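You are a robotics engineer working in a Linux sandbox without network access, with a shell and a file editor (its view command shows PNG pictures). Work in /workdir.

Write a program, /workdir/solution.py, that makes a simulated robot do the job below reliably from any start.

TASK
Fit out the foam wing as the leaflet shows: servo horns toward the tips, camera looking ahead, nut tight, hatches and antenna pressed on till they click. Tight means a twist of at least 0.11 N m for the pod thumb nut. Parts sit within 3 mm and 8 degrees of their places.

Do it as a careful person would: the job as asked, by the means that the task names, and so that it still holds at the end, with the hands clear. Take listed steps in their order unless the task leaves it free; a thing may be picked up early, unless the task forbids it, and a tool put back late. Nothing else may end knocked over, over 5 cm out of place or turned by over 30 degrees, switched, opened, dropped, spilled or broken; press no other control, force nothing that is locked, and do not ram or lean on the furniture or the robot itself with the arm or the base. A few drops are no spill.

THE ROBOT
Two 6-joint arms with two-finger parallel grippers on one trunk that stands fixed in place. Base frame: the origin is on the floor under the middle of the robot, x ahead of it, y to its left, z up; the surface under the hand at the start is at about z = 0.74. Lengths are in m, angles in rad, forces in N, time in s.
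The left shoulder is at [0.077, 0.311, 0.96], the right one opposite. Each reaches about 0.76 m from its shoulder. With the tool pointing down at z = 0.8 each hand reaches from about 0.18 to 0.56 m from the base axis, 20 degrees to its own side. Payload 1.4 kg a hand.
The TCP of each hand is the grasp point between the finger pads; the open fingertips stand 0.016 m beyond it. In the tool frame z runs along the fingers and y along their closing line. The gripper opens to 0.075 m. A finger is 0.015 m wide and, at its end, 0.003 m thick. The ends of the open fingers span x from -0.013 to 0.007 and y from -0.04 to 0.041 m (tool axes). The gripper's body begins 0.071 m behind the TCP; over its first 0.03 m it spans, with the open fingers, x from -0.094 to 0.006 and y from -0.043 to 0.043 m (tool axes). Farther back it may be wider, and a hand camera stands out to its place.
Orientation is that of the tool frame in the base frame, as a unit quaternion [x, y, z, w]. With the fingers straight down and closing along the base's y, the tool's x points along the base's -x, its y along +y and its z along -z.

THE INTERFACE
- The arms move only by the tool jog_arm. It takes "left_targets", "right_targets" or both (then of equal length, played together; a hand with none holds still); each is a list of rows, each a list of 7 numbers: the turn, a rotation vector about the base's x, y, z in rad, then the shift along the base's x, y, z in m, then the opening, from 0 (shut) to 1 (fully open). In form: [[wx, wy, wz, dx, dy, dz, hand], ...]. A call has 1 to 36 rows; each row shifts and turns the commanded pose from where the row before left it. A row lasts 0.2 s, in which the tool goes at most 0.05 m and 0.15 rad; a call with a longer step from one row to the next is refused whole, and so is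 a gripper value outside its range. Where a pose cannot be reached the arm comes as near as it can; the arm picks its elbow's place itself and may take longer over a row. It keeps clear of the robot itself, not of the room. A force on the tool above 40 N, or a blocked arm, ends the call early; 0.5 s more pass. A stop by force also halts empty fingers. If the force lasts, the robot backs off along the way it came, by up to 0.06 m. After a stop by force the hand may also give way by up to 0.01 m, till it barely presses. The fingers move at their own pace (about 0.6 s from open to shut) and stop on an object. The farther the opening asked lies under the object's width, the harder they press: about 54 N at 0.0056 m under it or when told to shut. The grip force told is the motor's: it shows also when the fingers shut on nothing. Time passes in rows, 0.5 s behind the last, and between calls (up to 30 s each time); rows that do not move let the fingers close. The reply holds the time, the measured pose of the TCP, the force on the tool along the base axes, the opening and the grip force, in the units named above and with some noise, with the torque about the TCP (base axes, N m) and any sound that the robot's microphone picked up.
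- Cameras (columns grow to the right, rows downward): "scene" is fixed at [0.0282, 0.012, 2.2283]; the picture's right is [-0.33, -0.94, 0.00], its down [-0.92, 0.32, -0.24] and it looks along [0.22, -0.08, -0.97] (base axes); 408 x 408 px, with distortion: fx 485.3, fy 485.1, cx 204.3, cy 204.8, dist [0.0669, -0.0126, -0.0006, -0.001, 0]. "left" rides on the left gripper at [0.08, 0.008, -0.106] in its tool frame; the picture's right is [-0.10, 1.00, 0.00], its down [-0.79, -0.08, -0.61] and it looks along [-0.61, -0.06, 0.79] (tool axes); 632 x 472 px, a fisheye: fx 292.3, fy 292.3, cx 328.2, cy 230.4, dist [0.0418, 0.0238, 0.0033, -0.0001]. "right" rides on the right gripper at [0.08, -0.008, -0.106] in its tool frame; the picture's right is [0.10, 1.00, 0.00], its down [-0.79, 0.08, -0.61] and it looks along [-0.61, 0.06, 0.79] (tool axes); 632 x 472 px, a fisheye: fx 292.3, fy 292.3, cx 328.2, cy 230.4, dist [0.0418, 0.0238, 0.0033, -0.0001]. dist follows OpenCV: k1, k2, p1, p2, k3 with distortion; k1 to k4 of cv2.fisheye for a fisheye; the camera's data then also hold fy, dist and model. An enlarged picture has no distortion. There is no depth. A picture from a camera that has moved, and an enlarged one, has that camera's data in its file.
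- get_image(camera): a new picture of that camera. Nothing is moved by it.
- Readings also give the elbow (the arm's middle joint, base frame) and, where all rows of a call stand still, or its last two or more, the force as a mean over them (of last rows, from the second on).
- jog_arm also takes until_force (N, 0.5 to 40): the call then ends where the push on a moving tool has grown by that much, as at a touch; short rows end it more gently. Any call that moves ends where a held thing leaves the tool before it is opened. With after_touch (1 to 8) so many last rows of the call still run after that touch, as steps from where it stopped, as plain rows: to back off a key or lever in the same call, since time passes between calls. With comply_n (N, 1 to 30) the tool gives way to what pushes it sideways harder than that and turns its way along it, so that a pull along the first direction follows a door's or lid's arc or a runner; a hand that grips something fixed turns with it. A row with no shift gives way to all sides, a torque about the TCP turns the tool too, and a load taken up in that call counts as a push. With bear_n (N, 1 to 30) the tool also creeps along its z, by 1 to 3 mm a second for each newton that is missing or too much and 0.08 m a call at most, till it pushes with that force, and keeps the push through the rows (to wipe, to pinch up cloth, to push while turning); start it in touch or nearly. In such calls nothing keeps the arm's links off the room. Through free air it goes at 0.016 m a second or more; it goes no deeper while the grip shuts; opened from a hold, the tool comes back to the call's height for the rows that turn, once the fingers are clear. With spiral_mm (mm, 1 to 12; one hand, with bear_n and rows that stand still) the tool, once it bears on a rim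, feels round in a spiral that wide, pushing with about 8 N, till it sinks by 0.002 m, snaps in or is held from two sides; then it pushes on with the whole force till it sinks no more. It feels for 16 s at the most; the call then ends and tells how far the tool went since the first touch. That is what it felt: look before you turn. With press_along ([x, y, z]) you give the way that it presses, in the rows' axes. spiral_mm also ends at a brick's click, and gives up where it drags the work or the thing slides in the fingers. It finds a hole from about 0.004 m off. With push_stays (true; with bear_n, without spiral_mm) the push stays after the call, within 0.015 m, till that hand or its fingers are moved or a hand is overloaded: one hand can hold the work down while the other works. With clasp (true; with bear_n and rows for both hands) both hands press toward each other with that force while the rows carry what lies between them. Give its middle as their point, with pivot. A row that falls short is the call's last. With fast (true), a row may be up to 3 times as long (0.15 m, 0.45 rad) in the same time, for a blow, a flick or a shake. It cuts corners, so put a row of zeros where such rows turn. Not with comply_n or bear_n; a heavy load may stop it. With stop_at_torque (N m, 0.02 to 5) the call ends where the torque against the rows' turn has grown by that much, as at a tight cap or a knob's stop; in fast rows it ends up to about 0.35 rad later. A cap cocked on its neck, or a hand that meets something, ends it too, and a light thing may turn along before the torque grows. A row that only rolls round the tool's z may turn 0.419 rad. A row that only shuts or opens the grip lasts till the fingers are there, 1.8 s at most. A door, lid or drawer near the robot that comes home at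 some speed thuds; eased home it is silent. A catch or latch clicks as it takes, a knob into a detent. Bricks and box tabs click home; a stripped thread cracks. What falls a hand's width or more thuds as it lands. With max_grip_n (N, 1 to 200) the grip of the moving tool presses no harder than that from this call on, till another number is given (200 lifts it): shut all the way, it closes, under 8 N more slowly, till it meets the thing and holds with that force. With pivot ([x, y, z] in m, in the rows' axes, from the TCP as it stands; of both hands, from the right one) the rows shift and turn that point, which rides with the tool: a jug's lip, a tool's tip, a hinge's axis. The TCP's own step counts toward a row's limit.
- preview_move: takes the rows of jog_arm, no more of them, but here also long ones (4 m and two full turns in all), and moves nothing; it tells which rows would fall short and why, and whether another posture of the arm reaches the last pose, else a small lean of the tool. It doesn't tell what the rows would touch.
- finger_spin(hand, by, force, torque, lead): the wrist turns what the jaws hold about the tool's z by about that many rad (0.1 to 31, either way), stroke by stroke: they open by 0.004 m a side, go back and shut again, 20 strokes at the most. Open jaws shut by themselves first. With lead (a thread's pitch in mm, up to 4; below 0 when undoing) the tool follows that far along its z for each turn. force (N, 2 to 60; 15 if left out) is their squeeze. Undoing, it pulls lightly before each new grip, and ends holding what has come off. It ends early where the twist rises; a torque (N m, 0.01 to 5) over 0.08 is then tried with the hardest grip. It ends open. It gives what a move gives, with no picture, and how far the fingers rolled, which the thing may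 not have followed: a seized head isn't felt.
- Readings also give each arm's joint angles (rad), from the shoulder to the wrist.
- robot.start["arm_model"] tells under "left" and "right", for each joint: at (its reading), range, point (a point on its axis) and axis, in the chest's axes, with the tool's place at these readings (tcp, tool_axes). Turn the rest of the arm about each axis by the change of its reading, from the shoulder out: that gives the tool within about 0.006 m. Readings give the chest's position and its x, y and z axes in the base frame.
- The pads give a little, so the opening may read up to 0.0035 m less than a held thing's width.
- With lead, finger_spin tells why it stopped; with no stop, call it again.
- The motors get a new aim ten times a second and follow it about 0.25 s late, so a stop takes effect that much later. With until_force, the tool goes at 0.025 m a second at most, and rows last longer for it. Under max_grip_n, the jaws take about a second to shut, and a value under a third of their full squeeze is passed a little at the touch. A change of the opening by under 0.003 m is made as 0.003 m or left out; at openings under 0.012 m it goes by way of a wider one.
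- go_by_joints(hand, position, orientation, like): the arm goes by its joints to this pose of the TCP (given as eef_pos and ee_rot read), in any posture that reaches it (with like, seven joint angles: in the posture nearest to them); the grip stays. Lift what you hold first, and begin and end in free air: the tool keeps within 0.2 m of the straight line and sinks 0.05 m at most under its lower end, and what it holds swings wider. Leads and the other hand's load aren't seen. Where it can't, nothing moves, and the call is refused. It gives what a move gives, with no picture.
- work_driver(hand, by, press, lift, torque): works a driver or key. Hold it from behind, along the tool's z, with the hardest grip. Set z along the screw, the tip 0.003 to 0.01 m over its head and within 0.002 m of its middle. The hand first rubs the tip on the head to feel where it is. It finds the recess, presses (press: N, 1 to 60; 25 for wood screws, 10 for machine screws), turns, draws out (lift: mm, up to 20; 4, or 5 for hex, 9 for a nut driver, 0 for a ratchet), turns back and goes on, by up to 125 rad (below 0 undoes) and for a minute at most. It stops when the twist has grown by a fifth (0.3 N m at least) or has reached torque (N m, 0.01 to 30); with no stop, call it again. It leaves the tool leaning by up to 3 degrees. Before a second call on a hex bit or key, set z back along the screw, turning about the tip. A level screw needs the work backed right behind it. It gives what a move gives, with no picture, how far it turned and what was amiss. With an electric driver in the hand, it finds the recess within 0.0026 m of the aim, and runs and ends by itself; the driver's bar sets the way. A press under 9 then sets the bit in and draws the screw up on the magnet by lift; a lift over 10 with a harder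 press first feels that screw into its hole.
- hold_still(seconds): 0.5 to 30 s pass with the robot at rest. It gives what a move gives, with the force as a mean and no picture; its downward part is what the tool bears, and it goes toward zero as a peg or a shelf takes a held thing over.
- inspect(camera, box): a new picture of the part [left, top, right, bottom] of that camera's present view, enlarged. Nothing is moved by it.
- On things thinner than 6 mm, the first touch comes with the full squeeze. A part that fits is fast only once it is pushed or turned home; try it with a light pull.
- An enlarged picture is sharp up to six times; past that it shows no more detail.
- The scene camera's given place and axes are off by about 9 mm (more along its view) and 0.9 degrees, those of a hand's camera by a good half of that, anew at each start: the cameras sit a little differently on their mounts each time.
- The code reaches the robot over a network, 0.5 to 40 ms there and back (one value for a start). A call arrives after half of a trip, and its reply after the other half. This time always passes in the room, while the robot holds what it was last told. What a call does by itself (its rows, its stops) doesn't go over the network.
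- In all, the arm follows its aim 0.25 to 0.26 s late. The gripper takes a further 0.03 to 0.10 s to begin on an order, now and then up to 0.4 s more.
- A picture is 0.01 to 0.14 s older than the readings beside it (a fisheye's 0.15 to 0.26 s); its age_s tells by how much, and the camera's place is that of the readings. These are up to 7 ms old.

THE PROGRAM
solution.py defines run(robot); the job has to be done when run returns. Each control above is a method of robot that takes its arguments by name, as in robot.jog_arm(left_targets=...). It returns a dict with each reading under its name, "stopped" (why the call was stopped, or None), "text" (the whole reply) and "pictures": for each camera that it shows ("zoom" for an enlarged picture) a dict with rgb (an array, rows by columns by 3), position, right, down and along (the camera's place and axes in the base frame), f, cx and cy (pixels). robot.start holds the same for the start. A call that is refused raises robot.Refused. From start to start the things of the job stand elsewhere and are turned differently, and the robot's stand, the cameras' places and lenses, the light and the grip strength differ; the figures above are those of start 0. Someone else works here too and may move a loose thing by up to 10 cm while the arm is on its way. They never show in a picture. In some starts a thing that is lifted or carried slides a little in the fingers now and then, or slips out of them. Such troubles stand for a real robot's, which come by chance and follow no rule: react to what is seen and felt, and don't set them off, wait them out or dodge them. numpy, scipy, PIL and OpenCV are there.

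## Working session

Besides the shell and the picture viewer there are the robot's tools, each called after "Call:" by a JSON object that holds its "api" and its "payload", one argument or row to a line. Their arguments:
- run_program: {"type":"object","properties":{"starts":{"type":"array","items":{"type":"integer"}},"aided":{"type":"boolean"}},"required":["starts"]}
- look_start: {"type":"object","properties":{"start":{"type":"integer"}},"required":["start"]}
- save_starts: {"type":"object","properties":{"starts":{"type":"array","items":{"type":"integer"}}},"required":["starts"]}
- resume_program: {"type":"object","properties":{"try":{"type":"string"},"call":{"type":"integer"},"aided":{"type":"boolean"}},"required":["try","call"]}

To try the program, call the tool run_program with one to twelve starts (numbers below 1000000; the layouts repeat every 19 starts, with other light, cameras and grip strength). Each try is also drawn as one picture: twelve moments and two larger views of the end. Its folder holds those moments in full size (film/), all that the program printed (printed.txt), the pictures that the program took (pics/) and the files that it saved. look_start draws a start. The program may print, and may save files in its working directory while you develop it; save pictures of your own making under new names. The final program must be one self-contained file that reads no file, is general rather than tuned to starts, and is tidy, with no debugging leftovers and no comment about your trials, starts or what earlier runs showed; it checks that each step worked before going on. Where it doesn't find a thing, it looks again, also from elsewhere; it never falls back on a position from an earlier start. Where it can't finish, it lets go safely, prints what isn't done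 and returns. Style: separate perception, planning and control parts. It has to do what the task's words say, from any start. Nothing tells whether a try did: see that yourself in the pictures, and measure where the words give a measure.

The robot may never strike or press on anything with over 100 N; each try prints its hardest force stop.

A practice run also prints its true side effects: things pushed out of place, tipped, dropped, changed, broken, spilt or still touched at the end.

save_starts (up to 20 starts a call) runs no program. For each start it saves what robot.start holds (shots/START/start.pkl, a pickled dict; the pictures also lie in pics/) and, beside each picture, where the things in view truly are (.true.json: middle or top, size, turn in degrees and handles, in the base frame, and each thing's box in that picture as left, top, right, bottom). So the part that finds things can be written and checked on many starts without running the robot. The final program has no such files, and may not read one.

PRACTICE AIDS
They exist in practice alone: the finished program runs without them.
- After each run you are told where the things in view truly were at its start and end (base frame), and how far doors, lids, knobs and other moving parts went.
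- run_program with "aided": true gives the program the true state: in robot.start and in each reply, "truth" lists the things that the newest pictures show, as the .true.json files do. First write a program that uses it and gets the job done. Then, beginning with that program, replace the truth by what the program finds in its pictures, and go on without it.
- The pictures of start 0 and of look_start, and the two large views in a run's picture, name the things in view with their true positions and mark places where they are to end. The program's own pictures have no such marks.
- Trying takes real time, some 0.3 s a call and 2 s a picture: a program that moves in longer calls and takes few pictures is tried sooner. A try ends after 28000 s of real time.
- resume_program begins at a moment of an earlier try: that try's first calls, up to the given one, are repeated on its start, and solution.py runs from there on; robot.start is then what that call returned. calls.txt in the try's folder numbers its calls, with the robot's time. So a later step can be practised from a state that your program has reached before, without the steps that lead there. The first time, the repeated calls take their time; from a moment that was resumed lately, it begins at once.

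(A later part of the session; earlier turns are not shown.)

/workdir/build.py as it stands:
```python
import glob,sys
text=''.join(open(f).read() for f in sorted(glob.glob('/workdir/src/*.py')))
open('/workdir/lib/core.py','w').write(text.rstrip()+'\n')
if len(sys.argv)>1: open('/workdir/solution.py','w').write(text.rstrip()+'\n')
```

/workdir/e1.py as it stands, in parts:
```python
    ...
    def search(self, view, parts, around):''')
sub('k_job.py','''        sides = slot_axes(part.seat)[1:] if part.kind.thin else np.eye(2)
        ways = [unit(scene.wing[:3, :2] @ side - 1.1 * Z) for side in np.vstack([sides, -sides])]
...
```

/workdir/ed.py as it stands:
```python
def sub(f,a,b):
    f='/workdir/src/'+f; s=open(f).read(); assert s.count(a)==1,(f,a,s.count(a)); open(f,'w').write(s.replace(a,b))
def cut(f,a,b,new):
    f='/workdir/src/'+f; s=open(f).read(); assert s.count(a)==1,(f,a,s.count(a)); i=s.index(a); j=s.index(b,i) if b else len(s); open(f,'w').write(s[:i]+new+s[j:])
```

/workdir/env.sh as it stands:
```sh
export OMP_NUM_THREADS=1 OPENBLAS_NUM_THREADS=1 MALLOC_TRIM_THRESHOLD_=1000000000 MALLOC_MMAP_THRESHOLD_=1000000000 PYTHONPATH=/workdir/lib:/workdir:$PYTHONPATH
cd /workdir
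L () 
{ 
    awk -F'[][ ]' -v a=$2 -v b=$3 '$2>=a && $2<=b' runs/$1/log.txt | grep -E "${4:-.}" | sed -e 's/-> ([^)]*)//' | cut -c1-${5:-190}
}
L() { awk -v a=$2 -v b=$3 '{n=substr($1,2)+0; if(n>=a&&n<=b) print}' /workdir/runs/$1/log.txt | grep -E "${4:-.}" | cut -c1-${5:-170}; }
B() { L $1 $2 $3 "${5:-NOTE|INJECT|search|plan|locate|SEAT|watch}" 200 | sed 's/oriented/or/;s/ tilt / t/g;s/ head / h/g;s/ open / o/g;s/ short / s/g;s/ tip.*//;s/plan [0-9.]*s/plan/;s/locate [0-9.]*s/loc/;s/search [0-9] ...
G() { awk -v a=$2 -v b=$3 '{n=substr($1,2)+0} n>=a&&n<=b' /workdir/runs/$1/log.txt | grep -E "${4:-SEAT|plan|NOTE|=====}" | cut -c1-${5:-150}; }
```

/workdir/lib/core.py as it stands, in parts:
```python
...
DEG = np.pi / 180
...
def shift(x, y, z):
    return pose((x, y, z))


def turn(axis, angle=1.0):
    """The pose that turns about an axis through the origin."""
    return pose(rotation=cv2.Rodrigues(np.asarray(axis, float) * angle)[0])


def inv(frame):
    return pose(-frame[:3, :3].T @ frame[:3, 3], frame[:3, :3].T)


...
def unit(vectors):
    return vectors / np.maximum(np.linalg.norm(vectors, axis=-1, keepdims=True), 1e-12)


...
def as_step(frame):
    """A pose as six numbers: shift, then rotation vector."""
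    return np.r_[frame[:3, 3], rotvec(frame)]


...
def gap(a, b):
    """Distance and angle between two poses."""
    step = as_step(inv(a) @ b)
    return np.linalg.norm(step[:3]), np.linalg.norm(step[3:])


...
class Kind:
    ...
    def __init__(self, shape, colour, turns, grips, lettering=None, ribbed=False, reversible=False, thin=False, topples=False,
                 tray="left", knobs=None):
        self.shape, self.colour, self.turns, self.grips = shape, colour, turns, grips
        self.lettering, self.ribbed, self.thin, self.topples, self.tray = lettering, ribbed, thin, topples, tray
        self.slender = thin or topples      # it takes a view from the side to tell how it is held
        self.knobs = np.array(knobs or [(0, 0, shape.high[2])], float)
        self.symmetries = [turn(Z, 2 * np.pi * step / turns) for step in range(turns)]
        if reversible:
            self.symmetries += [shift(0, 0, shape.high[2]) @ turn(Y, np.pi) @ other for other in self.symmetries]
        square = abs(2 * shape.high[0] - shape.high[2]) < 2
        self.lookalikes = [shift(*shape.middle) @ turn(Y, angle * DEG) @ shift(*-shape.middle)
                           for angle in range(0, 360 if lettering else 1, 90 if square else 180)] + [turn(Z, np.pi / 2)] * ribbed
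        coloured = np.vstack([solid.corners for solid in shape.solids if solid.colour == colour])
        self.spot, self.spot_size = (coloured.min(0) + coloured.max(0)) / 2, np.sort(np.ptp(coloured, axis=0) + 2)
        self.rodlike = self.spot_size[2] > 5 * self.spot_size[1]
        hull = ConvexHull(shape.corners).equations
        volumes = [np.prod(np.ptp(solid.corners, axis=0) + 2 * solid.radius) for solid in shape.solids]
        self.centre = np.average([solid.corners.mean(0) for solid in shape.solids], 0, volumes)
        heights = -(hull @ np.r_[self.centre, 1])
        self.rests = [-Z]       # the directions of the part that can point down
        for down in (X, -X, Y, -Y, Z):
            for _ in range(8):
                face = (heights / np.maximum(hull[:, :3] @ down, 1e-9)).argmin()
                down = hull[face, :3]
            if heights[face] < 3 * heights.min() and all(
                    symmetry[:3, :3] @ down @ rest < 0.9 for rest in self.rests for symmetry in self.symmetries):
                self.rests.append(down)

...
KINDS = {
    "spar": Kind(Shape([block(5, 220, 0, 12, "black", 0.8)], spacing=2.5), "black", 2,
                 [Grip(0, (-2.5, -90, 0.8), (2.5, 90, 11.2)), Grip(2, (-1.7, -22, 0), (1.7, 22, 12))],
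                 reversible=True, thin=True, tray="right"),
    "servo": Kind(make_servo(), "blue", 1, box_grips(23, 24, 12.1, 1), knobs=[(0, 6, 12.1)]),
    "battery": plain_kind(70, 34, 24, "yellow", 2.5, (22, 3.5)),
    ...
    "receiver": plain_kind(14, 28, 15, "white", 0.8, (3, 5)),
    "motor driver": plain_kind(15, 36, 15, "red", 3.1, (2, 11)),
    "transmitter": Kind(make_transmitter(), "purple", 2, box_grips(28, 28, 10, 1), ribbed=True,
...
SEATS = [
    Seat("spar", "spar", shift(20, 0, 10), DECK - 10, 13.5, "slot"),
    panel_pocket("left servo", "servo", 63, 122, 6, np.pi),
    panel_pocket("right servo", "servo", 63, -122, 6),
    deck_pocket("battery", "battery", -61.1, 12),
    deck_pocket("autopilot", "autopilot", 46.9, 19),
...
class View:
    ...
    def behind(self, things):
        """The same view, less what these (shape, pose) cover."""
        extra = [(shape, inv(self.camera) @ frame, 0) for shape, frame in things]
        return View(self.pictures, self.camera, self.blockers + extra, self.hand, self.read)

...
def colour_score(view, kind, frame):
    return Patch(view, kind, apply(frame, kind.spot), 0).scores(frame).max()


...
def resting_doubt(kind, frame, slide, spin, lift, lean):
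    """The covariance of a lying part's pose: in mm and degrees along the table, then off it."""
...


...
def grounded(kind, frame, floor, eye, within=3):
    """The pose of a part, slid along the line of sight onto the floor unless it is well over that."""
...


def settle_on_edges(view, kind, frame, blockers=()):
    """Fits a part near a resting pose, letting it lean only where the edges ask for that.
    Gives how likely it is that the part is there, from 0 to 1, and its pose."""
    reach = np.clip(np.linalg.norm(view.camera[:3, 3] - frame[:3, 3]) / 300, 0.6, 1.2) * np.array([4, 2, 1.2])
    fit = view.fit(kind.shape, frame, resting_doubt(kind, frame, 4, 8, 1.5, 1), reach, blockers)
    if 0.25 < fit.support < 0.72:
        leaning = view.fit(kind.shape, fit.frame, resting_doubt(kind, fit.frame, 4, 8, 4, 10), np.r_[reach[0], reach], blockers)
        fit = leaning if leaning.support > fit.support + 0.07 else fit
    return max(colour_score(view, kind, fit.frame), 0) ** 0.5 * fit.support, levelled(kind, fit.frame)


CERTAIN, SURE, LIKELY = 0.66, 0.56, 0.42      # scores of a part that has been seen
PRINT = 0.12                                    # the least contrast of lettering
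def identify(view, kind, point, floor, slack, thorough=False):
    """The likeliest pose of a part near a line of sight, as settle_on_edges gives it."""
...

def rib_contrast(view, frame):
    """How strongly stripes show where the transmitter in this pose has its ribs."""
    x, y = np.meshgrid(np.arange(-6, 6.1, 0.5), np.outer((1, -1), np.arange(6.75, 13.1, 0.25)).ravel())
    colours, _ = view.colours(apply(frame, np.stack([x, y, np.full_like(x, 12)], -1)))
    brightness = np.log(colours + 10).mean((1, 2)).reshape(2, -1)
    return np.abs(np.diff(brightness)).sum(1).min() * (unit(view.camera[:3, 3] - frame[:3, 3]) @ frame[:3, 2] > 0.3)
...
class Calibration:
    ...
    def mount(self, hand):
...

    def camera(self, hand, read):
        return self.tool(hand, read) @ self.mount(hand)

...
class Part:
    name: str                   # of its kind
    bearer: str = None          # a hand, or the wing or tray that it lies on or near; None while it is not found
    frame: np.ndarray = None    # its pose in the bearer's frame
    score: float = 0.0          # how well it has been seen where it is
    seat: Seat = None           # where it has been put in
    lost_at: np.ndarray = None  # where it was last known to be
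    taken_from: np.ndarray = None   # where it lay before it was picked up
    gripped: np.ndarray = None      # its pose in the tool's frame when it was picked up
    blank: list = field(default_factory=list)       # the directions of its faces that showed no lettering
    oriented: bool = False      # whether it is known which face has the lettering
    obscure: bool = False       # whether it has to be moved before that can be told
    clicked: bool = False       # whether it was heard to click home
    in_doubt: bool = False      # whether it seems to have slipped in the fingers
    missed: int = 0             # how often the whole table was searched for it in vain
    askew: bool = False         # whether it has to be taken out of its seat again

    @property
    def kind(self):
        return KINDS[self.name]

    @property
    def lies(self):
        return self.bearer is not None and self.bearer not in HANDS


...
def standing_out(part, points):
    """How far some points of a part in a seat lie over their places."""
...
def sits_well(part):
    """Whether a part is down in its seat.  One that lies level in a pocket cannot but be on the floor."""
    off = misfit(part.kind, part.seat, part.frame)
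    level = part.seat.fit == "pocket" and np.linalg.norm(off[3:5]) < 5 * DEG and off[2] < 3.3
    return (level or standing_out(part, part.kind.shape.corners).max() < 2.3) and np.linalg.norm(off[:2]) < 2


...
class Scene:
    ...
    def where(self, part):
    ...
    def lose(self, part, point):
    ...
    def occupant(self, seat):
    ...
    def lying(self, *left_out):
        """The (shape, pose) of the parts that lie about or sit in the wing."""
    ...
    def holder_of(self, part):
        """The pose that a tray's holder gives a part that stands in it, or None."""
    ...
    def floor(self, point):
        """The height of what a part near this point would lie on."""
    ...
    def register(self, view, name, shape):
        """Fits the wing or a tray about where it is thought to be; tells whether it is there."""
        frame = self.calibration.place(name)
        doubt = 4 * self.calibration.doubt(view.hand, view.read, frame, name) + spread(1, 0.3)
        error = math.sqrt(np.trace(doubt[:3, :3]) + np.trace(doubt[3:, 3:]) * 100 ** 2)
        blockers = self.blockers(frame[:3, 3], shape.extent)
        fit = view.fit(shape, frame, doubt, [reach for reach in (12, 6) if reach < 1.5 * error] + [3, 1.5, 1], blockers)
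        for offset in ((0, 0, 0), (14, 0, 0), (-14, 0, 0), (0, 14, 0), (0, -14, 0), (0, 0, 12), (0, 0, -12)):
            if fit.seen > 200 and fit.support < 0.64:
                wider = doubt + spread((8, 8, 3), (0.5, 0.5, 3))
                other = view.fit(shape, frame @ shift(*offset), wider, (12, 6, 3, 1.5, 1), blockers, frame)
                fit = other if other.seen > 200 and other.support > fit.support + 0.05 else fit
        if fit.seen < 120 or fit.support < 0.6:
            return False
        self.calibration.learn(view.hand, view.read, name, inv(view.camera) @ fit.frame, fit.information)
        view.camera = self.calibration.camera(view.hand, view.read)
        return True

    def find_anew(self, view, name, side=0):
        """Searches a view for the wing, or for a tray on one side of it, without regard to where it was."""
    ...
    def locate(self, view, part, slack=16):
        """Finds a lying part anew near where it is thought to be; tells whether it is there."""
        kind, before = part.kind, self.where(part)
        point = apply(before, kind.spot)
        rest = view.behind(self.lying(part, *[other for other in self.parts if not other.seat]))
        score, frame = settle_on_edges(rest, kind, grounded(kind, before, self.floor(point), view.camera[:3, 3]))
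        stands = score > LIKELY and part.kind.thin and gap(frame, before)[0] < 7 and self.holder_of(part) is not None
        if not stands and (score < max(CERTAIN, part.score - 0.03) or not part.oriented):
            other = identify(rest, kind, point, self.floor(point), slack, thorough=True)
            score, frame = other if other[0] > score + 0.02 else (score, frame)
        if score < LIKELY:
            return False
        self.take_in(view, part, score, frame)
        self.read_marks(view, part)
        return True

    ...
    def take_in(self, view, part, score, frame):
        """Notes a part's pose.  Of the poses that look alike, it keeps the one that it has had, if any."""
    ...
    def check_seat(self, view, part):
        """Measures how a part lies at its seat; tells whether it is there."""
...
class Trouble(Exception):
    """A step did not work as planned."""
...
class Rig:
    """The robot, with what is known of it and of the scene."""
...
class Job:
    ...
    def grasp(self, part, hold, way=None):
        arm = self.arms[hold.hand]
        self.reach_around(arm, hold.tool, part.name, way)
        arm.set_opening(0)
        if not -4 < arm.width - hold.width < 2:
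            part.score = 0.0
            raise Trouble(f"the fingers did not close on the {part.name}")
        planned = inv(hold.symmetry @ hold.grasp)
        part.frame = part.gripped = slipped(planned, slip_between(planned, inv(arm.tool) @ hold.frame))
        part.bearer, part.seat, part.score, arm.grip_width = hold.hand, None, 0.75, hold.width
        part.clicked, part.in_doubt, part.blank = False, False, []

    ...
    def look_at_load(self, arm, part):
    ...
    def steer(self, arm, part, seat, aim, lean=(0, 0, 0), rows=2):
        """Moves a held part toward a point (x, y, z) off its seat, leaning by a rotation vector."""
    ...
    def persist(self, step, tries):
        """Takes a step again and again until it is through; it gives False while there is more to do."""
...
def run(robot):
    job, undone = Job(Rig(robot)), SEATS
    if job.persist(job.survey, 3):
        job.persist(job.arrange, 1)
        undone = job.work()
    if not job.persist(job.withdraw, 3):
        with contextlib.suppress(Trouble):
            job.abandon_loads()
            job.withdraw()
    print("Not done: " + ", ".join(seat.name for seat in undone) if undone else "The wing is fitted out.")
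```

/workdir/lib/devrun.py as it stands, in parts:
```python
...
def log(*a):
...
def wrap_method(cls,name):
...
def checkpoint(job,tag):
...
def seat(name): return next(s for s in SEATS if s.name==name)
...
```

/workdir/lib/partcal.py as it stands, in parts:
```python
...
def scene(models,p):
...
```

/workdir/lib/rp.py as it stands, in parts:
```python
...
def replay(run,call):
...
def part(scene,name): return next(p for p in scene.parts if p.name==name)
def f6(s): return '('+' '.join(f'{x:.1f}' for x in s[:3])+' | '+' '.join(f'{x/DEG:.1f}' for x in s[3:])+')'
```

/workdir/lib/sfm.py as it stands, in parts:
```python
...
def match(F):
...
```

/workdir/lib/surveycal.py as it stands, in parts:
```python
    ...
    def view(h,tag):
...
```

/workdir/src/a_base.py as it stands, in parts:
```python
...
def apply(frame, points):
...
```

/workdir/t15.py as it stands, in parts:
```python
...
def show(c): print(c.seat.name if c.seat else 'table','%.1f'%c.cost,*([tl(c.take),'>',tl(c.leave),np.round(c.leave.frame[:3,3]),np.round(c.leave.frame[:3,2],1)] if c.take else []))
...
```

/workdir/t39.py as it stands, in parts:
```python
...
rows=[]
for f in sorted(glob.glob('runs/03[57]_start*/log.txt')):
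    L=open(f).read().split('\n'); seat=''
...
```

```bash
cd /workdir; source env.sh; sed -n 266,276p src/c_catalogue.py; grep -n "def plain_kind" -A8 src/c_catalogue.py; grep -n "settle_on_edges" src/*.py | cut -c1-150; cat > t44.py <<'EOT'
from rp import *
import re,glob
for f in sorted(glob.glob('runs/03[57]_start*/log.txt'))+['runs/039_start1010/log.txt']:
    run=f.split('/')[1].replace('start',''); out=[]
    for l in open(f):
        m=re.match(r'\[(\d+) .*locate \S+ (spar|fin) (True|False) (\S+)',l)
        if not m: continue
        try: scene,view=replay(run,int(m[1]))
        except FileNotFoundError: continue
        ps=[p for p in scene.parts if p.name==m[2] and p.lies and not p.seat]
        if not ps: continue
        p=min(ps,key=lambda p:gap(scene.where(p),view.camera@inv(scene.calibration.mount(view.hand)))[0]); k=p.kind; b=scene.where(p)
        if scene.holder_of(p) is None: out.append(m[2]+':free'); continue
        rest=view.behind(scene.lying(p,*[o for o in scene.parts if not o.seat])); g=grounded(k,b,scene.floor(apply(b,k.spot)),view.camera[:3,3])
        reach=np.clip(np.linalg.norm(view.camera[:3,3]-g[:3,3])/300,0.6,1.2)*np.array([4,2,1.2])
        fit=rest.fit(k.shape,g,resting_doubt(k,g,4,8,1.5,1),reach,())
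        out.append('%s %s:sup %.2f col %.2f gap %.1f;'%(m[2],m[4],fit.support,colour_score(rest,k,fit.frame),gap(fit.frame,b)[0]))
    print(run,*out,flush=True)
EOT
timeout 500 python3 t44.py | cut -c1-220
```

```text
def plain_kind(length, width, height, colour, radius, lettering):
    return Kind(Shape([block(length, width, 0, height, colour, radius)]), colour, 2,
                box_grips(length, width, height, radius), lettering)


WING = make_wing()
WING_BODY = make_wing_body()
WING_MARKS = make_wing_marks()
TRAY = make_tray()
268:def plain_kind(length, width, height, colour, radius, lettering):
269-    return Kind(Shape([block(length, width, 0, height, colour, radius)]), colour, 2,
270-                box_grips(length, width, height, radius), lettering)
271-
272-
273-WING = make_wing()
274-WING_BODY = make_wing_body()
275-WING_MARKS = make_wing_marks()
276-TRAY = make_tray()
src/e_search.py:252:def settle_on_edges(view, kind, frame, blockers=()):
src/e_search.py:268:    """The likeliest pose of a part near a line of sight, as settle_on_edges gives it."""
src/e_search.py:274:                score, frame = settle_on_edges(view, kind, frame)
src/g_scene.py:296:        score, frame = settle_on_edges(rest, kind, grounded(kind, before, self.floor(point), view.camera[:3, 3]))
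src/g_scene.py:325:                    score, frame = settle_on_edges(seen, other.kind, frame)
src/g_scene.py:394:                score, found = settle_on_edges(view, part.kind, frame, self.blockers(frame[:3, 3], 200))
035_200 spar 0.77:sup 0.81 col 0.91 gap 0.5; fin 0.46:sup 0.57 col 0.61 gap 3.8; fin 0.46:sup 0.55 col 0.67 gap 4.5;
035_201 spar 0.47:sup 0.47 col 0.76 gap 1.3; fin 0.49:sup 0.58 col 0.71 gap 1.2; fin 0.70:sup 0.78 col 0.68 gap 1.3;
035_202 spar 0.75:sup 0.81 col 0.85 gap 0.7; fin 0.68:sup 0.66 col 0.71 gap 2.7; fin 0.66:sup 0.73 col 0.67 gap 1.5;
035_203 spar 0.68:sup 0.81 col 0.71 gap 0.5; fin 0.68:sup 0.54 col 0.61 gap 1.8; fin 0.63:sup 0.71 col 0.72 gap 0.8; fin 0.66:sup 0.74 col 0.68 gap 1.6;
035_204 spar 0.70:sup 0.81 col 0.75 gap 0.4; fin 0.54:sup 0.71 col 0.63 gap 0.4; fin 0.63:sup 0.71 col 0.70 gap 2.8;
035_205 spar 0.75:sup 0.81 col 0.86 gap 3.0; fin 0.64:sup 0.74 col 0.68 gap 2.3; fin 0.66:sup 0.80 col 0.67 gap 5.7;
035_206 spar 0.71:sup 0.77 col 0.84 gap 1.0; fin 0.66:sup 0.78 col 0.64 gap 0.8; fin 0.71:sup 0.82 col 0.70 gap 2.8;
035_207 spar 0.66:sup 0.70 col 0.88 gap 0.4; fin 0.57:sup 0.69 col 0.60 gap 0.8; fin 0.66:sup 0.77 col 0.68 gap 0.9;
035_208 spar 0.65:sup 0.75 col 0.74 gap 1.6; fin 0.44:sup 0.56 col 0.61 gap 0.7; fin 0.63:sup 0.74 col 0.67 gap 0.5;
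035_209 spar 0.72:sup 0.76 col 0.89 gap 0.2; fin 0.66:sup 0.28 col 0.55 gap 5.9; fin 0.47:sup 0.60 col 0.58 gap 4.0; fin 0.64:sup 0.72 col 0.67 gap 2.5;
035_210 spar 0.67:sup 0.75 col 0.81 gap 0.8; fin 0.44:sup 0.54 col 0.59 gap 3.4; fin 0.53:sup 0.18 col 0.05 gap 2.8; fin 0.53:sup 0.15 col 0.13 gap 4.6; fin:free fin:free
035_211 spar 0.79:sup 0.83 col 0.92 gap 3.3; fin 0.48:sup 0.58 col 0.60 gap 1.2; fin 0.59:sup 0.73 col 0.61 gap 1.8;
037_212 spar 0.72:sup 0.74 col 0.93 gap 1.1; fin 0.46:sup 0.61 col 0.67 gap 2.5; fin 0.56:sup 0.71 col 0.65 gap 0.9;
037_213 spar 0.67:sup 0.83 col 0.65 gap 1.2;
037_214 spar 0.65:sup 0.68 col 0.91 gap 0.8; fin 0.48:sup 0.61 col 0.60 gap 3.5; fin 0.69:sup 0.73 col 0.70 gap 1.8;
037_215 spar 0.74:sup 0.80 col 0.86 gap 0.6; fin 0.56:sup 0.71 col 0.67 gap 1.3; fin 0.60:sup 0.69 col 0.66 gap 1.9;
037_216 spar 0.67:sup 0.76 col 0.77 gap 1.3; fin 0.55:sup 0.48 col 0.64 gap 4.8; fin 0.61:sup 0.77 col 0.62 gap 1.9;
037_217 spar 0.62:sup 0.64 col 0.93 gap 3.3; fin 0.78:sup 0.41 col 0.33 gap 1.6; fin 0.53:sup 0.68 col 0.62 gap 2.1; fin 0.71:sup 0.81 col 0.73 gap 0.8;
037_218 spar 0.72:sup 0.79 col 0.82 gap 1.0; fin 0.45:sup 0.56 col 0.63 gap 0.6; fin 0.68:sup 0.80 col 0.65 gap 1.5;
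037_219 spar 0.64:sup 0.70 col 0.84 gap 0.8; fin 0.63:sup 0.67 col 0.65 gap 1.2; fin 0.62:sup 0.71 col 0.63 gap 1.9;
037_220 spar 0.61:sup 0.78 col 0.60 gap 0.4; fin 0.77:sup 0.56 col 0.37 gap 0.9; fin 0.57:sup 0.72 col 0.58 gap 1.6; fin 0.58:sup 0.71 col 0.60 gap 1.5;
037_221 spar 0.66:sup 0.82 col 0.65 gap 0.7; fin 0.61:sup 0.70 col 0.67 gap 0.5; fin 0.68:sup 0.77 col 0.67 gap 1.0;
037_222 spar 0.57:sup 0.73 col 0.59 gap 0.2; fin 0.56:sup 0.64 col 0.68 gap 2.8; fin 0.68:sup 0.80 col 0.70 gap 3.0;
037_223 spar 0.61:sup 0.79 col 0.59 gap 0.4; fin 0.44:sup 0.57 col 0.61 gap 0.7; fin 0.71:sup 0.77 col 0.71 gap 4.8;
039_1010 spar 0.55:sup 0.45 col 0.89 gap 2.9; spar:free spar:free spar:free spar:free spar:free spar:free spar:free spar:free spar:free
```

```bash
cd /workdir; source env.sh; cat > e11.py <<'EOT'
from ed import *
sub('e_search.py','def settle_on_edges(view, kind, frame, blockers=()):','def settle_on_edges(view, kind, frame, blockers=(), may_lean=True):')
sub('e_search.py','    if 0.25 < fit.support < 0.72:\n        leaning','    if may_lean and 0.25 < fit.support < 0.72:\n        leaning')
cut('g_scene.py','''        score, frame = settle_on_edges(rest, kind, grounded(kind, before''','''        self.take_in(view, part, score, frame)
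        self.read_marks''','''        guess, stands = grounded(kind, before, self.floor(point), view.camera[:3, 3]), False
        if kind.thin and self.holder_of(part) is not None:
            score, frame = settle_on_edges(rest, kind, guess, may_lean=False)
            stands = score > LIKELY - 0.06 and gap(frame, before)[0] < 7
        if not stands:
            score, frame = settle_on_edges(rest, kind, guess)
            if score < max(CERTAIN, part.score - 0.03) or not part.oriented:
                other = identify(rest, kind, point, self.floor(point), slack, thorough=True)
                score, frame = other if other[0] > score + 0.02 else (score, frame)
            if score < LIKELY:
                return False
''')
sub('e_search.py','''def rib_contrast(view, frame):''','''def rolled_by_lettering(view, kind, frame):
    """A part's pose, rolled about its length if its lettering shows elsewhere; None if that does not show."""
    a, b = kind.lettering
    x, y = np.meshgrid(np.arange(-a, a + 0.1, 0.5), np.arange(-b, b, 0.4))
    field_points, best = np.stack([x, y, np.full_like(x, kind.shape.high[2])], -1), (0.8 * PRINT, None)
    for angle in range(-72, 73, 4):
        rolled = frame @ shift(*kind.shape.middle) @ turn(Y, angle * DEG) @ shift(*-kind.shape.middle)
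        colours, shown = view.colours(apply(rolled, field_points))
        if unit(view.camera[:3, 3] - rolled[:3, 3]) @ rolled[:3, 2] > 0.15 and shown.mean() > 0.5:
            strokes = np.abs(np.diff(np.log(colours + 10), axis=0)).max(-1)[shown[1:] & shown[:-1]].mean()
            best = max(best, (strokes * (1 if angle else 1.5), rolled), key=lambda entry: entry[0])
    return best[1]


def rib_contrast(view, frame):''')
sub('g_scene.py','''            return False
        part.frame, part.score = inv(self.wing) @ best.frame, best.support
''','''            return False
        frame = rolled_by_lettering(view, kind, best.frame) if kind.rolls else best.frame
        if frame is None:
            return False
        part.frame, part.score = inv(self.wing) @ frame, best.support
''')
sub('g_scene.py','''    level = part.seat.fit == "pocket" and np.linalg.norm(off[3:5]) < 5 * DEG and off[2] < 3.3
    return (level or standing_out(part, part.kind.shape.corners).max() < 2.3) and np.linalg.norm(off[:2]) < 2
''','''    lean = np.linalg.norm(off[3:5])
    level = part.seat.fit == "pocket" and lean < 5 * DEG and off[2] < 3.3
    return (level or standing_out(part, part.kind.shape.corners).max() < 2.3 and lean < 12 * DEG) and np.linalg.norm(off[:2]) < 2
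''')
sub('c_catalogue.py','''        self.lookalikes = [''','''        self.rolls = bool(lettering) and square and shape.solids[0].radius > 2      # its outline hides how it is rolled
        self.lookalikes = [''')
sub('g_scene.py','''    missed: int = 0 ''','''    eluded: int = 0             # how often the fingers closed on it in vain
    missed: int = 0 ''')
sub('k_job.py','''            part.score = 0.0
            raise Trouble(f"the fingers did not close''','''            part.score, part.eluded = 0.0, part.eluded + 1
            if part.eluded % 2 == 0 and part.lies and not part.seat:
                self.scene.lose(part, hold.frame[:3, 3])
            raise Trouble(f"the fingers did not close''')
sub('k_job.py','print("Not done: " + ','print("Not done, or not sure: " + ')
EOT
python3 e11.py && python3 build.py && python3 -c "
from core import *
print({k:v.rolls for k,v in KINDS.items()})"; cat > t45.py <<'EOT'
from rp import *
import re,glob
scene,view=replay('039_1010',34); p=part(scene,'spar'); b=scene.where(p); print(scene.locate(view,p),p.score,f6(as_step(inv(b)@scene.where(p))))
for f in sorted(glob.glob('runs/03[57]_start*/log.txt')):
    run=f.split('/')[1].replace('start','')
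    for l in open(f):
        m=re.match(r'\[(\d+) .*SEAT motor driver (True|False)',l)
        if m:
            scene,view=replay(run,int(m[1])); p=part(scene,'motor driver'); r=scene.check_seat(view,p); print(r and sits_well(p),end=' ')
EOT
timeout 400 python3 t45.py
```

```text
{'spar': False, 'servo': False, 'battery': np.False_, 'autopilot': np.False_, 'receiver': False, 'motor driver': True, 'transmitter': False, 'satellite': False, 'pod': False, 'nut': False, 'tail hatch': False, 'nose hatch': False, 'antenna': False, 'camera': False, 'fin': False}
True 0.4271050672133798 (-0.4 1.2 2.6 | 0.0 0.0 0.0)
True True True True True True True True True True True True True True True True True True True True True True True 
```

```bash
cd /workdir; source env.sh; cat > solution.py <<'EOT'
import sys,os; sys.path[:0]=['/workdir/lib','/workdir']; os.environ['OMP_NUM_THREADS']=os.environ['OPENBLAS_NUM_THREADS']='1'
from devrun import *
START=int(os.getcwd().split('start')[-1])
@wrap_method(Job,'enter')
def _(orig,job,arm,part,seat,hold,corner,feeling):
    if not ST.get('tip'): return orig(job,arm,part,seat,hold,corner,feeling)
    off=ST.pop('tip'); log('INJECT tip',off)
    job.steer(arm,part,seat,np.r_[off,0,seat.rim+6],rows=4); job.look_at_load(arm,part)
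    job.steer(arm,part,seat,np.r_[off,0,seat.rim+1],rows=3); job.steer(arm,part,seat,np.r_[off,0,seat.rim],rows=2)
    return True
@guarded
def run(robot):
    ST['cap']=1000; job=Job(Rig(robot)); ST['job']=job; job.persist(job.survey,3); job.persist(job.arrange,1)
    if START>=1000:
        bad=[s.name for s in SEATS[:1 if START==1010 else 7] if not job.fit(s)]
    else:
        bad=[]
        for off in (4,-5,5.5,-3.5):
            ST['tip']=off*(1 if START%2 else -1); bad.append(job.fit(SEATS[6])); job.done.clear(); job.scene.occupant(SEATS[6]).askew=True
    checkpoint(job,'end'); job.persist(job.withdraw,3)
    print('NOT DONE',bad)
EOT
```

```text
(no output)
```

Call:
{"api": "run_program", "payload": {
  "starts": [1010,1011,228,229,234],
  "aided": true
}}

```text
start 1010: the program ran to its end; ended at 103 s after 67 calls; force stops 0; side effects: none; picture: runs/041_start1010/film.png
truly, at the start (base frame, m): foam wing middle [0.446, -0.122, 0.758], turned -94.0 degrees; carbon spar middle [0.455, -0.425, 0.75], turned 11.0 degrees; wing battery middle [0.354, 0.285, 0.756], turned 79.0 degrees; radio receiver middle [0.336, 0.21, 0.751], turned -90.0 degrees; autopilot module middle [0.428, 0.205, 0.752], turned -14.0 degrees; motor driver middle [0.484, 0.196, 0.751], turned -60.0 degrees; wing camera middle [0.536, 0.205, 0.757], turned -113.0 degrees; satellite receiver middle [0.32, 0.162, 0.752], turned 163.0 degrees; video transmitter middle [0.479, 0.287, 0.755], turned 8.0 degrees; servo middle [0.374, 0.215, 0.756], turned -38.0 degrees; servo middle [0.379, 0.17, 0.756], turned -120.0 degrees; wing fin middle [0.471, 0.158, 0.783], turned -90.0 degrees; wing fin middle [0.553, 0.158, 0.783], turned -90.0 degrees; motor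 pod middle [0.744, 0.179, 0.755], turned -72.0 degrees; nose hatch middle [0.398, -0.497, 0.753], turned -79.0 degrees; tail hatch middle [0.523, -0.473, 0.752], turned -79.0 degrees
truly, at the end (base frame, m): foam wing middle [0.379, -0.121, 0.758], turned -90.0 degrees; carbon spar middle [0.396, -0.121, 0.756], turned 90.0 degrees; wing battery middle [0.354, 0.285, 0.756], turned 79.0 degrees; radio receiver middle [0.336, 0.21, 0.751], turned -90.0 degrees; autopilot module middle [0.428, 0.205, 0.752], turned -14.0 degrees; motor driver middle [0.484, 0.196, 0.751], turned -60.0 degrees; wing camera middle [0.536, 0.205, 0.757], turned -113.0 degrees; satellite receiver middle [0.32, 0.162, 0.752], turned 163.0 degrees; video transmitter middle [0.479, 0.287, 0.755], turned 8.0 degrees; servo middle [0.374, 0.215, 0.756], turned -38.0 degrees; servo middle [0.379, 0.17, 0.756], turned -120.0 degrees; wing fin middle [0.471, 0.158, 0.783], turned -90.0 degrees; wing fin middle [0.553, 0.158, 0.783], turned -90.0 degrees; motor pod middle [0.744, 0.179, 0.755], turned -72.0 degrees; nose hatch middle [0.398, -0.497, 0.753], turned -79.0 degrees; tail hatch middle [0.523, -0.473, 0.752], turned -79.0 degrees
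NOT DONE []

start 1011: the program ran to its end; ended at 459 s after 306 calls; force stops 0; side effects: wing esc is still touched; picture: runs/041_start1011/film.png
truly, at the start (base frame, m): foam wing middle [0.413, -0.072, 0.758], turned -88.0 degrees; carbon spar middle [0.417, -0.386, 0.75], turned -3.0 degrees; wing battery middle [0.306, 0.32, 0.756], turned -90.0 degrees; radio receiver middle [0.287, 0.274, 0.751], turned -71.0 degrees; autopilot module middle [0.329, 0.265, 0.752], turned -76.0 degrees; motor driver middle [0.214, 0.228, 0.747], turned 89.0 degrees; wing camera middle [0.444, 0.258, 0.757], turned -90.0 degrees; satellite receiver middle [0.386, 0.258, 0.752], turned -90.0 degrees; video transmitter middle [0.444, 0.32, 0.755], turned -90.0 degrees; servo middle [0.279, 0.198, 0.756], turned -179.0 degrees; servo middle [0.346, 0.206, 0.756], turned -90.0 degrees; wing fin middle [0.421, 0.208, 0.783], turned -90.0 degrees; wing fin middle [0.503, 0.208, 0.783], turned -90.0 degrees; motor pod middle [0.498, 0.29, 0.759], turned -90.0 degrees; nose hatch middle [0.328, -0.469, 0.753], turned 157.0 degrees; tail hatch middle [0.458, -0.45, 0.752], turned 76.0 degrees
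truly, at the end (base frame, m): foam wing middle [0.36, -0.077, 0.758], turned -90.0 degrees; carbon spar middle [0.379, -0.078, 0.756], turned 90.0 degrees; wing battery middle [0.298, -0.077, 0.764], turned -90.0 degrees; radio receiver middle [0.352, -0.077, 0.766], turned -90.0 degrees; autopilot module middle [0.405, -0.078, 0.767], turned -90.0 degrees; motor driver middle [0.431, -0.076, 0.784], turned 91.0 degrees; wing camera middle [0.444, 0.258, 0.757], turned -90.0 degrees; satellite receiver middle [0.386, 0.258, 0.752], turned -90.0 degrees; video transmitter middle [0.444, 0.32, 0.755], turned -90.0 degrees; servo middle [0.422, 0.044, 0.758], turned 90.0 degrees; servo middle [0.421, -0.199, 0.758], turned -91.0 degrees; wing fin middle [0.421, 0.208, 0.783], turned -90.0 degrees; wing fin middle [0.503, 0.208, 0.783], turned -90.0 degrees; motor pod middle [0.498, 0.29, 0.759], turned -90.0 degrees; nose hatch middle [0.328, -0.469, 0.753], turned 157.0 degrees; tail hatch middle [0.458, -0.45, 0.752], turned 76.0 degrees
CRASH )
                                                                ~~^^^^^^^^^^^^^^^^^^
  File "/workdir/lib/devrun.py", line 21, in _
    if time.time()-T0>ST.get('cap',3600): raise SystemError('time cap')
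                                          ^^^^^^^^^^^^^^^^^^^^^^^^^^^^^
SystemError: time cap

start 228: the program ran to its end; ended at 438 s after 254 calls; force stops 0; side effects: none; picture: runs/041_start228/film.png
truly, at the start (base frame, m): foam wing middle [0.391, -0.112, 0.758], turned -89.0 degrees; carbon spar middle [0.407, -0.395, 0.75], turned -2.0 degrees; wing battery middle [0.315, 0.284, 0.756], turned -93.0 degrees; radio receiver middle [0.283, 0.213, 0.751], turned 99.0 degrees; autopilot module middle [0.394, 0.28, 0.752], turned -93.0 degrees; motor driver middle [0.335, 0.223, 0.751], turned -93.0 degrees; wing camera middle [0.449, 0.215, 0.757], turned -93.0 degrees; satellite receiver middle [0.391, 0.218, 0.752], turned -93.0 degrees; video transmitter middle [0.452, 0.277, 0.755], turned -93.0 degrees; servo middle [0.293, 0.171, 0.756], turned -93.0 degrees; servo middle [0.349, 0.168, 0.756], turned -93.0 degrees; wing fin middle [0.424, 0.166, 0.783], turned -93.0 degrees; wing fin middle [0.505, 0.162, 0.783], turned -93.0 degrees; motor pod middle [0.505, 0.244, 0.759], turned -93.0 degrees; nose hatch middle [0.334, -0.452, 0.753], turned -92.0 degrees; tail hatch middle [0.462, -0.457, 0.752], turned -92.0 degrees
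truly, at the end (base frame, m): foam wing middle [0.383, -0.115, 0.758], turned -90.0 degrees; carbon spar middle [0.407, -0.395, 0.75], turned -2.0 degrees; wing battery middle [0.315, 0.284, 0.756], turned -93.0 degrees; radio receiver middle [0.283, 0.213, 0.751], turned 99.0 degrees; autopilot module middle [0.394, 0.28, 0.752], turned -93.0 degrees; motor driver middle [0.457, -0.114, 0.77], turned 90.0 degrees; wing camera middle [0.449, 0.215, 0.757], turned -93.0 degrees; satellite receiver middle [0.391, 0.218, 0.752], turned -93.0 degrees; video transmitter middle [0.452, 0.277, 0.755], turned -93.0 degrees; servo middle [0.293, 0.171, 0.756], turned -93.0 degrees; servo middle [0.349, 0.168, 0.756], turned -93.0 degrees; wing fin middle [0.424, 0.166, 0.783], turned -93.0 degrees; wing fin middle [0.505, 0.162, 0.783], turned -93.0 degrees; motor pod middle [0.505, 0.244, 0.759], turned -93.0 degrees; nose hatch middle [0.334, -0.452, 0.753], turned -92.0 degrees; tail hatch middle [0.462, -0.457, 0.752], turned -92.0 degrees
CRASH )
                                                                ~~^^^^^^^^^^^^^^^^^^
  File "/workdir/lib/devrun.py", line 21, in _
    if time.time()-T0>ST.get('cap',3600): raise SystemError('time cap')
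                                          ^^^^^^^^^^^^^^^^^^^^^^^^^^^^^
SystemError: time cap

start 229: the program ran to its end; ended at 472 s after 176 calls; force stops 0; side effects: none; picture: runs/041_start229/film.png
truly, at the start (base frame, m): foam wing middle [0.381, -0.07, 0.758], turned -89.0 degrees; carbon spar middle [0.389, -0.355, 0.75], turned -3.0 degrees; wing battery middle [0.305, 0.315, 0.756], turned -88.0 degrees; radio receiver middle [0.287, 0.254, 0.751], turned -88.0 degrees; autopilot module middle [0.385, 0.319, 0.752], turned -88.0 degrees; motor driver middle [0.331, 0.256, 0.751], turned -88.0 degrees; wing camera middle [0.431, 0.266, 0.757], turned -174.0 degrees; satellite receiver middle [0.387, 0.257, 0.752], turned -88.0 degrees; video transmitter middle [0.442, 0.321, 0.755], turned -88.0 degrees; servo middle [0.293, 0.201, 0.756], turned -88.0 degrees; servo middle [0.349, 0.203, 0.756], turned -88.0 degrees; wing fin middle [0.424, 0.208, 0.783], turned -88.0 degrees; wing fin middle [0.506, 0.212, 0.783], turned -88.0 degrees; motor pod middle [0.498, 0.293, 0.759], turned -88.0 degrees; nose hatch middle [0.38, -0.42, 0.753], turned 83.0 degrees; tail hatch middle [0.489, -0.462, 0.752], turned -18.0 degrees
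truly, at the end (base frame, m): foam wing middle [0.381, -0.07, 0.758], turned -89.0 degrees; carbon spar middle [0.389, -0.355, 0.75], turned -3.0 degrees; wing battery middle [0.305, 0.315, 0.756], turned -88.0 degrees; radio receiver middle [0.287, 0.254, 0.751], turned -88.0 degrees; autopilot module middle [0.385, 0.319, 0.752], turned -88.0 degrees; motor driver middle [0.454, -0.069, 0.77], turned -89.0 degrees; wing camera middle [0.431, 0.266, 0.757], turned -174.0 degrees; satellite receiver middle [0.387, 0.257, 0.752], turned -88.0 degrees; video transmitter middle [0.442, 0.321, 0.755], turned -88.0 degrees; servo middle [0.293, 0.201, 0.756], turned -88.0 degrees; servo middle [0.349, 0.203, 0.756], turned -88.0 degrees; wing fin middle [0.424, 0.208, 0.783], turned -88.0 degrees; wing fin middle [0.506, 0.212, 0.783], turned -88.0 degrees; motor pod middle [0.498, 0.293, 0.759], turned -88.0 degrees; nose hatch middle [0.38, -0.42, 0.753], turned 83.0 degrees; tail hatch middle [0.489, -0.462, 0.752], turned -18.0 degrees
CRASH )
                                                                ~~^^^^^^^^^^^^^^^^^^
  File "/workdir/lib/devrun.py", line 21, in _
    if time.time()-T0>ST.get('cap',3600): raise SystemError('time cap')
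                                          ^^^^^^^^^^^^^^^^^^^^^^^^^^^^^
SystemError: time cap

start 234: the program ran to its end; ended at 120 s after 134 calls; force stops 0; side effects: none; picture: runs/041_start234/film.png
truly, at the start (base frame, m): foam wing middle [0.459, -0.018, 0.758], turned -88.0 degrees; carbon spar middle [0.46, -0.304, 0.75], turned -3.0 degrees; wing battery middle [0.356, 0.37, 0.756], turned -90.0 degrees; radio receiver middle [0.336, 0.31, 0.751], turned -90.0 degrees; autopilot module middle [0.425, 0.382, 0.752], turned -81.0 degrees; motor driver middle [0.39, 0.312, 0.751], turned 96.0 degrees; wing camera middle [0.482, 0.324, 0.757], turned -96.0 degrees; satellite receiver middle [0.436, 0.308, 0.752], turned -90.0 degrees; video transmitter middle [0.494, 0.37, 0.755], turned -90.0 degrees; servo middle [0.34, 0.256, 0.756], turned -90.0 degrees; servo middle [0.396, 0.256, 0.756], turned -90.0 degrees; wing fin middle [0.471, 0.258, 0.783], turned -90.0 degrees; wing fin middle [0.553, 0.258, 0.783], turned -90.0 degrees; motor pod middle [0.548, 0.34, 0.759], turned -90.0 degrees; nose hatch middle [0.387, -0.36, 0.753], turned -93.0 degrees; tail hatch middle [0.515, -0.367, 0.752], turned -93.0 degrees
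truly, at the end (base frame, m): foam wing middle [0.459, -0.018, 0.758], turned -88.0 degrees; carbon spar middle [0.46, -0.304, 0.75], turned -3.0 degrees; wing battery middle [0.356, 0.37, 0.756], turned -90.0 degrees; radio receiver middle [0.336, 0.31, 0.751], turned -90.0 degrees; autopilot module middle [0.425, 0.382, 0.752], turned -81.0 degrees; motor driver middle [0.39, 0.312, 0.751], turned 96.0 degrees; wing camera middle [0.482, 0.324, 0.757], turned -96.0 degrees; satellite receiver middle [0.436, 0.308, 0.752], turned -90.0 degrees; video transmitter middle [0.494, 0.37, 0.755], turned -90.0 degrees; servo middle [0.34, 0.256, 0.756], turned -90.0 degrees; servo middle [0.396, 0.256, 0.756], turned -90.0 degrees; wing fin middle [0.471, 0.258, 0.783], turned -90.0 degrees; wing fin middle [0.553, 0.258, 0.783], turned -90.0 degrees; motor pod middle [0.548, 0.34, 0.759], turned -90.0 degrees; nose hatch middle [0.387, -0.36, 0.753], turned -93.0 degrees; tail hatch middle [0.515, -0.367, 0.752], turned -93.0 degrees
CRASH t(SEATS[6])); job.done.clear(); job.scene.occupant(SEATS[6]).askew=True
                                                                                           ^^^^^^^^^^^^^^^^^^^^^^^^^^^^^^^^^^
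AttributeError: 'NoneType' object has no attribute 'askew' and no __dict__ for setting new attributes
```

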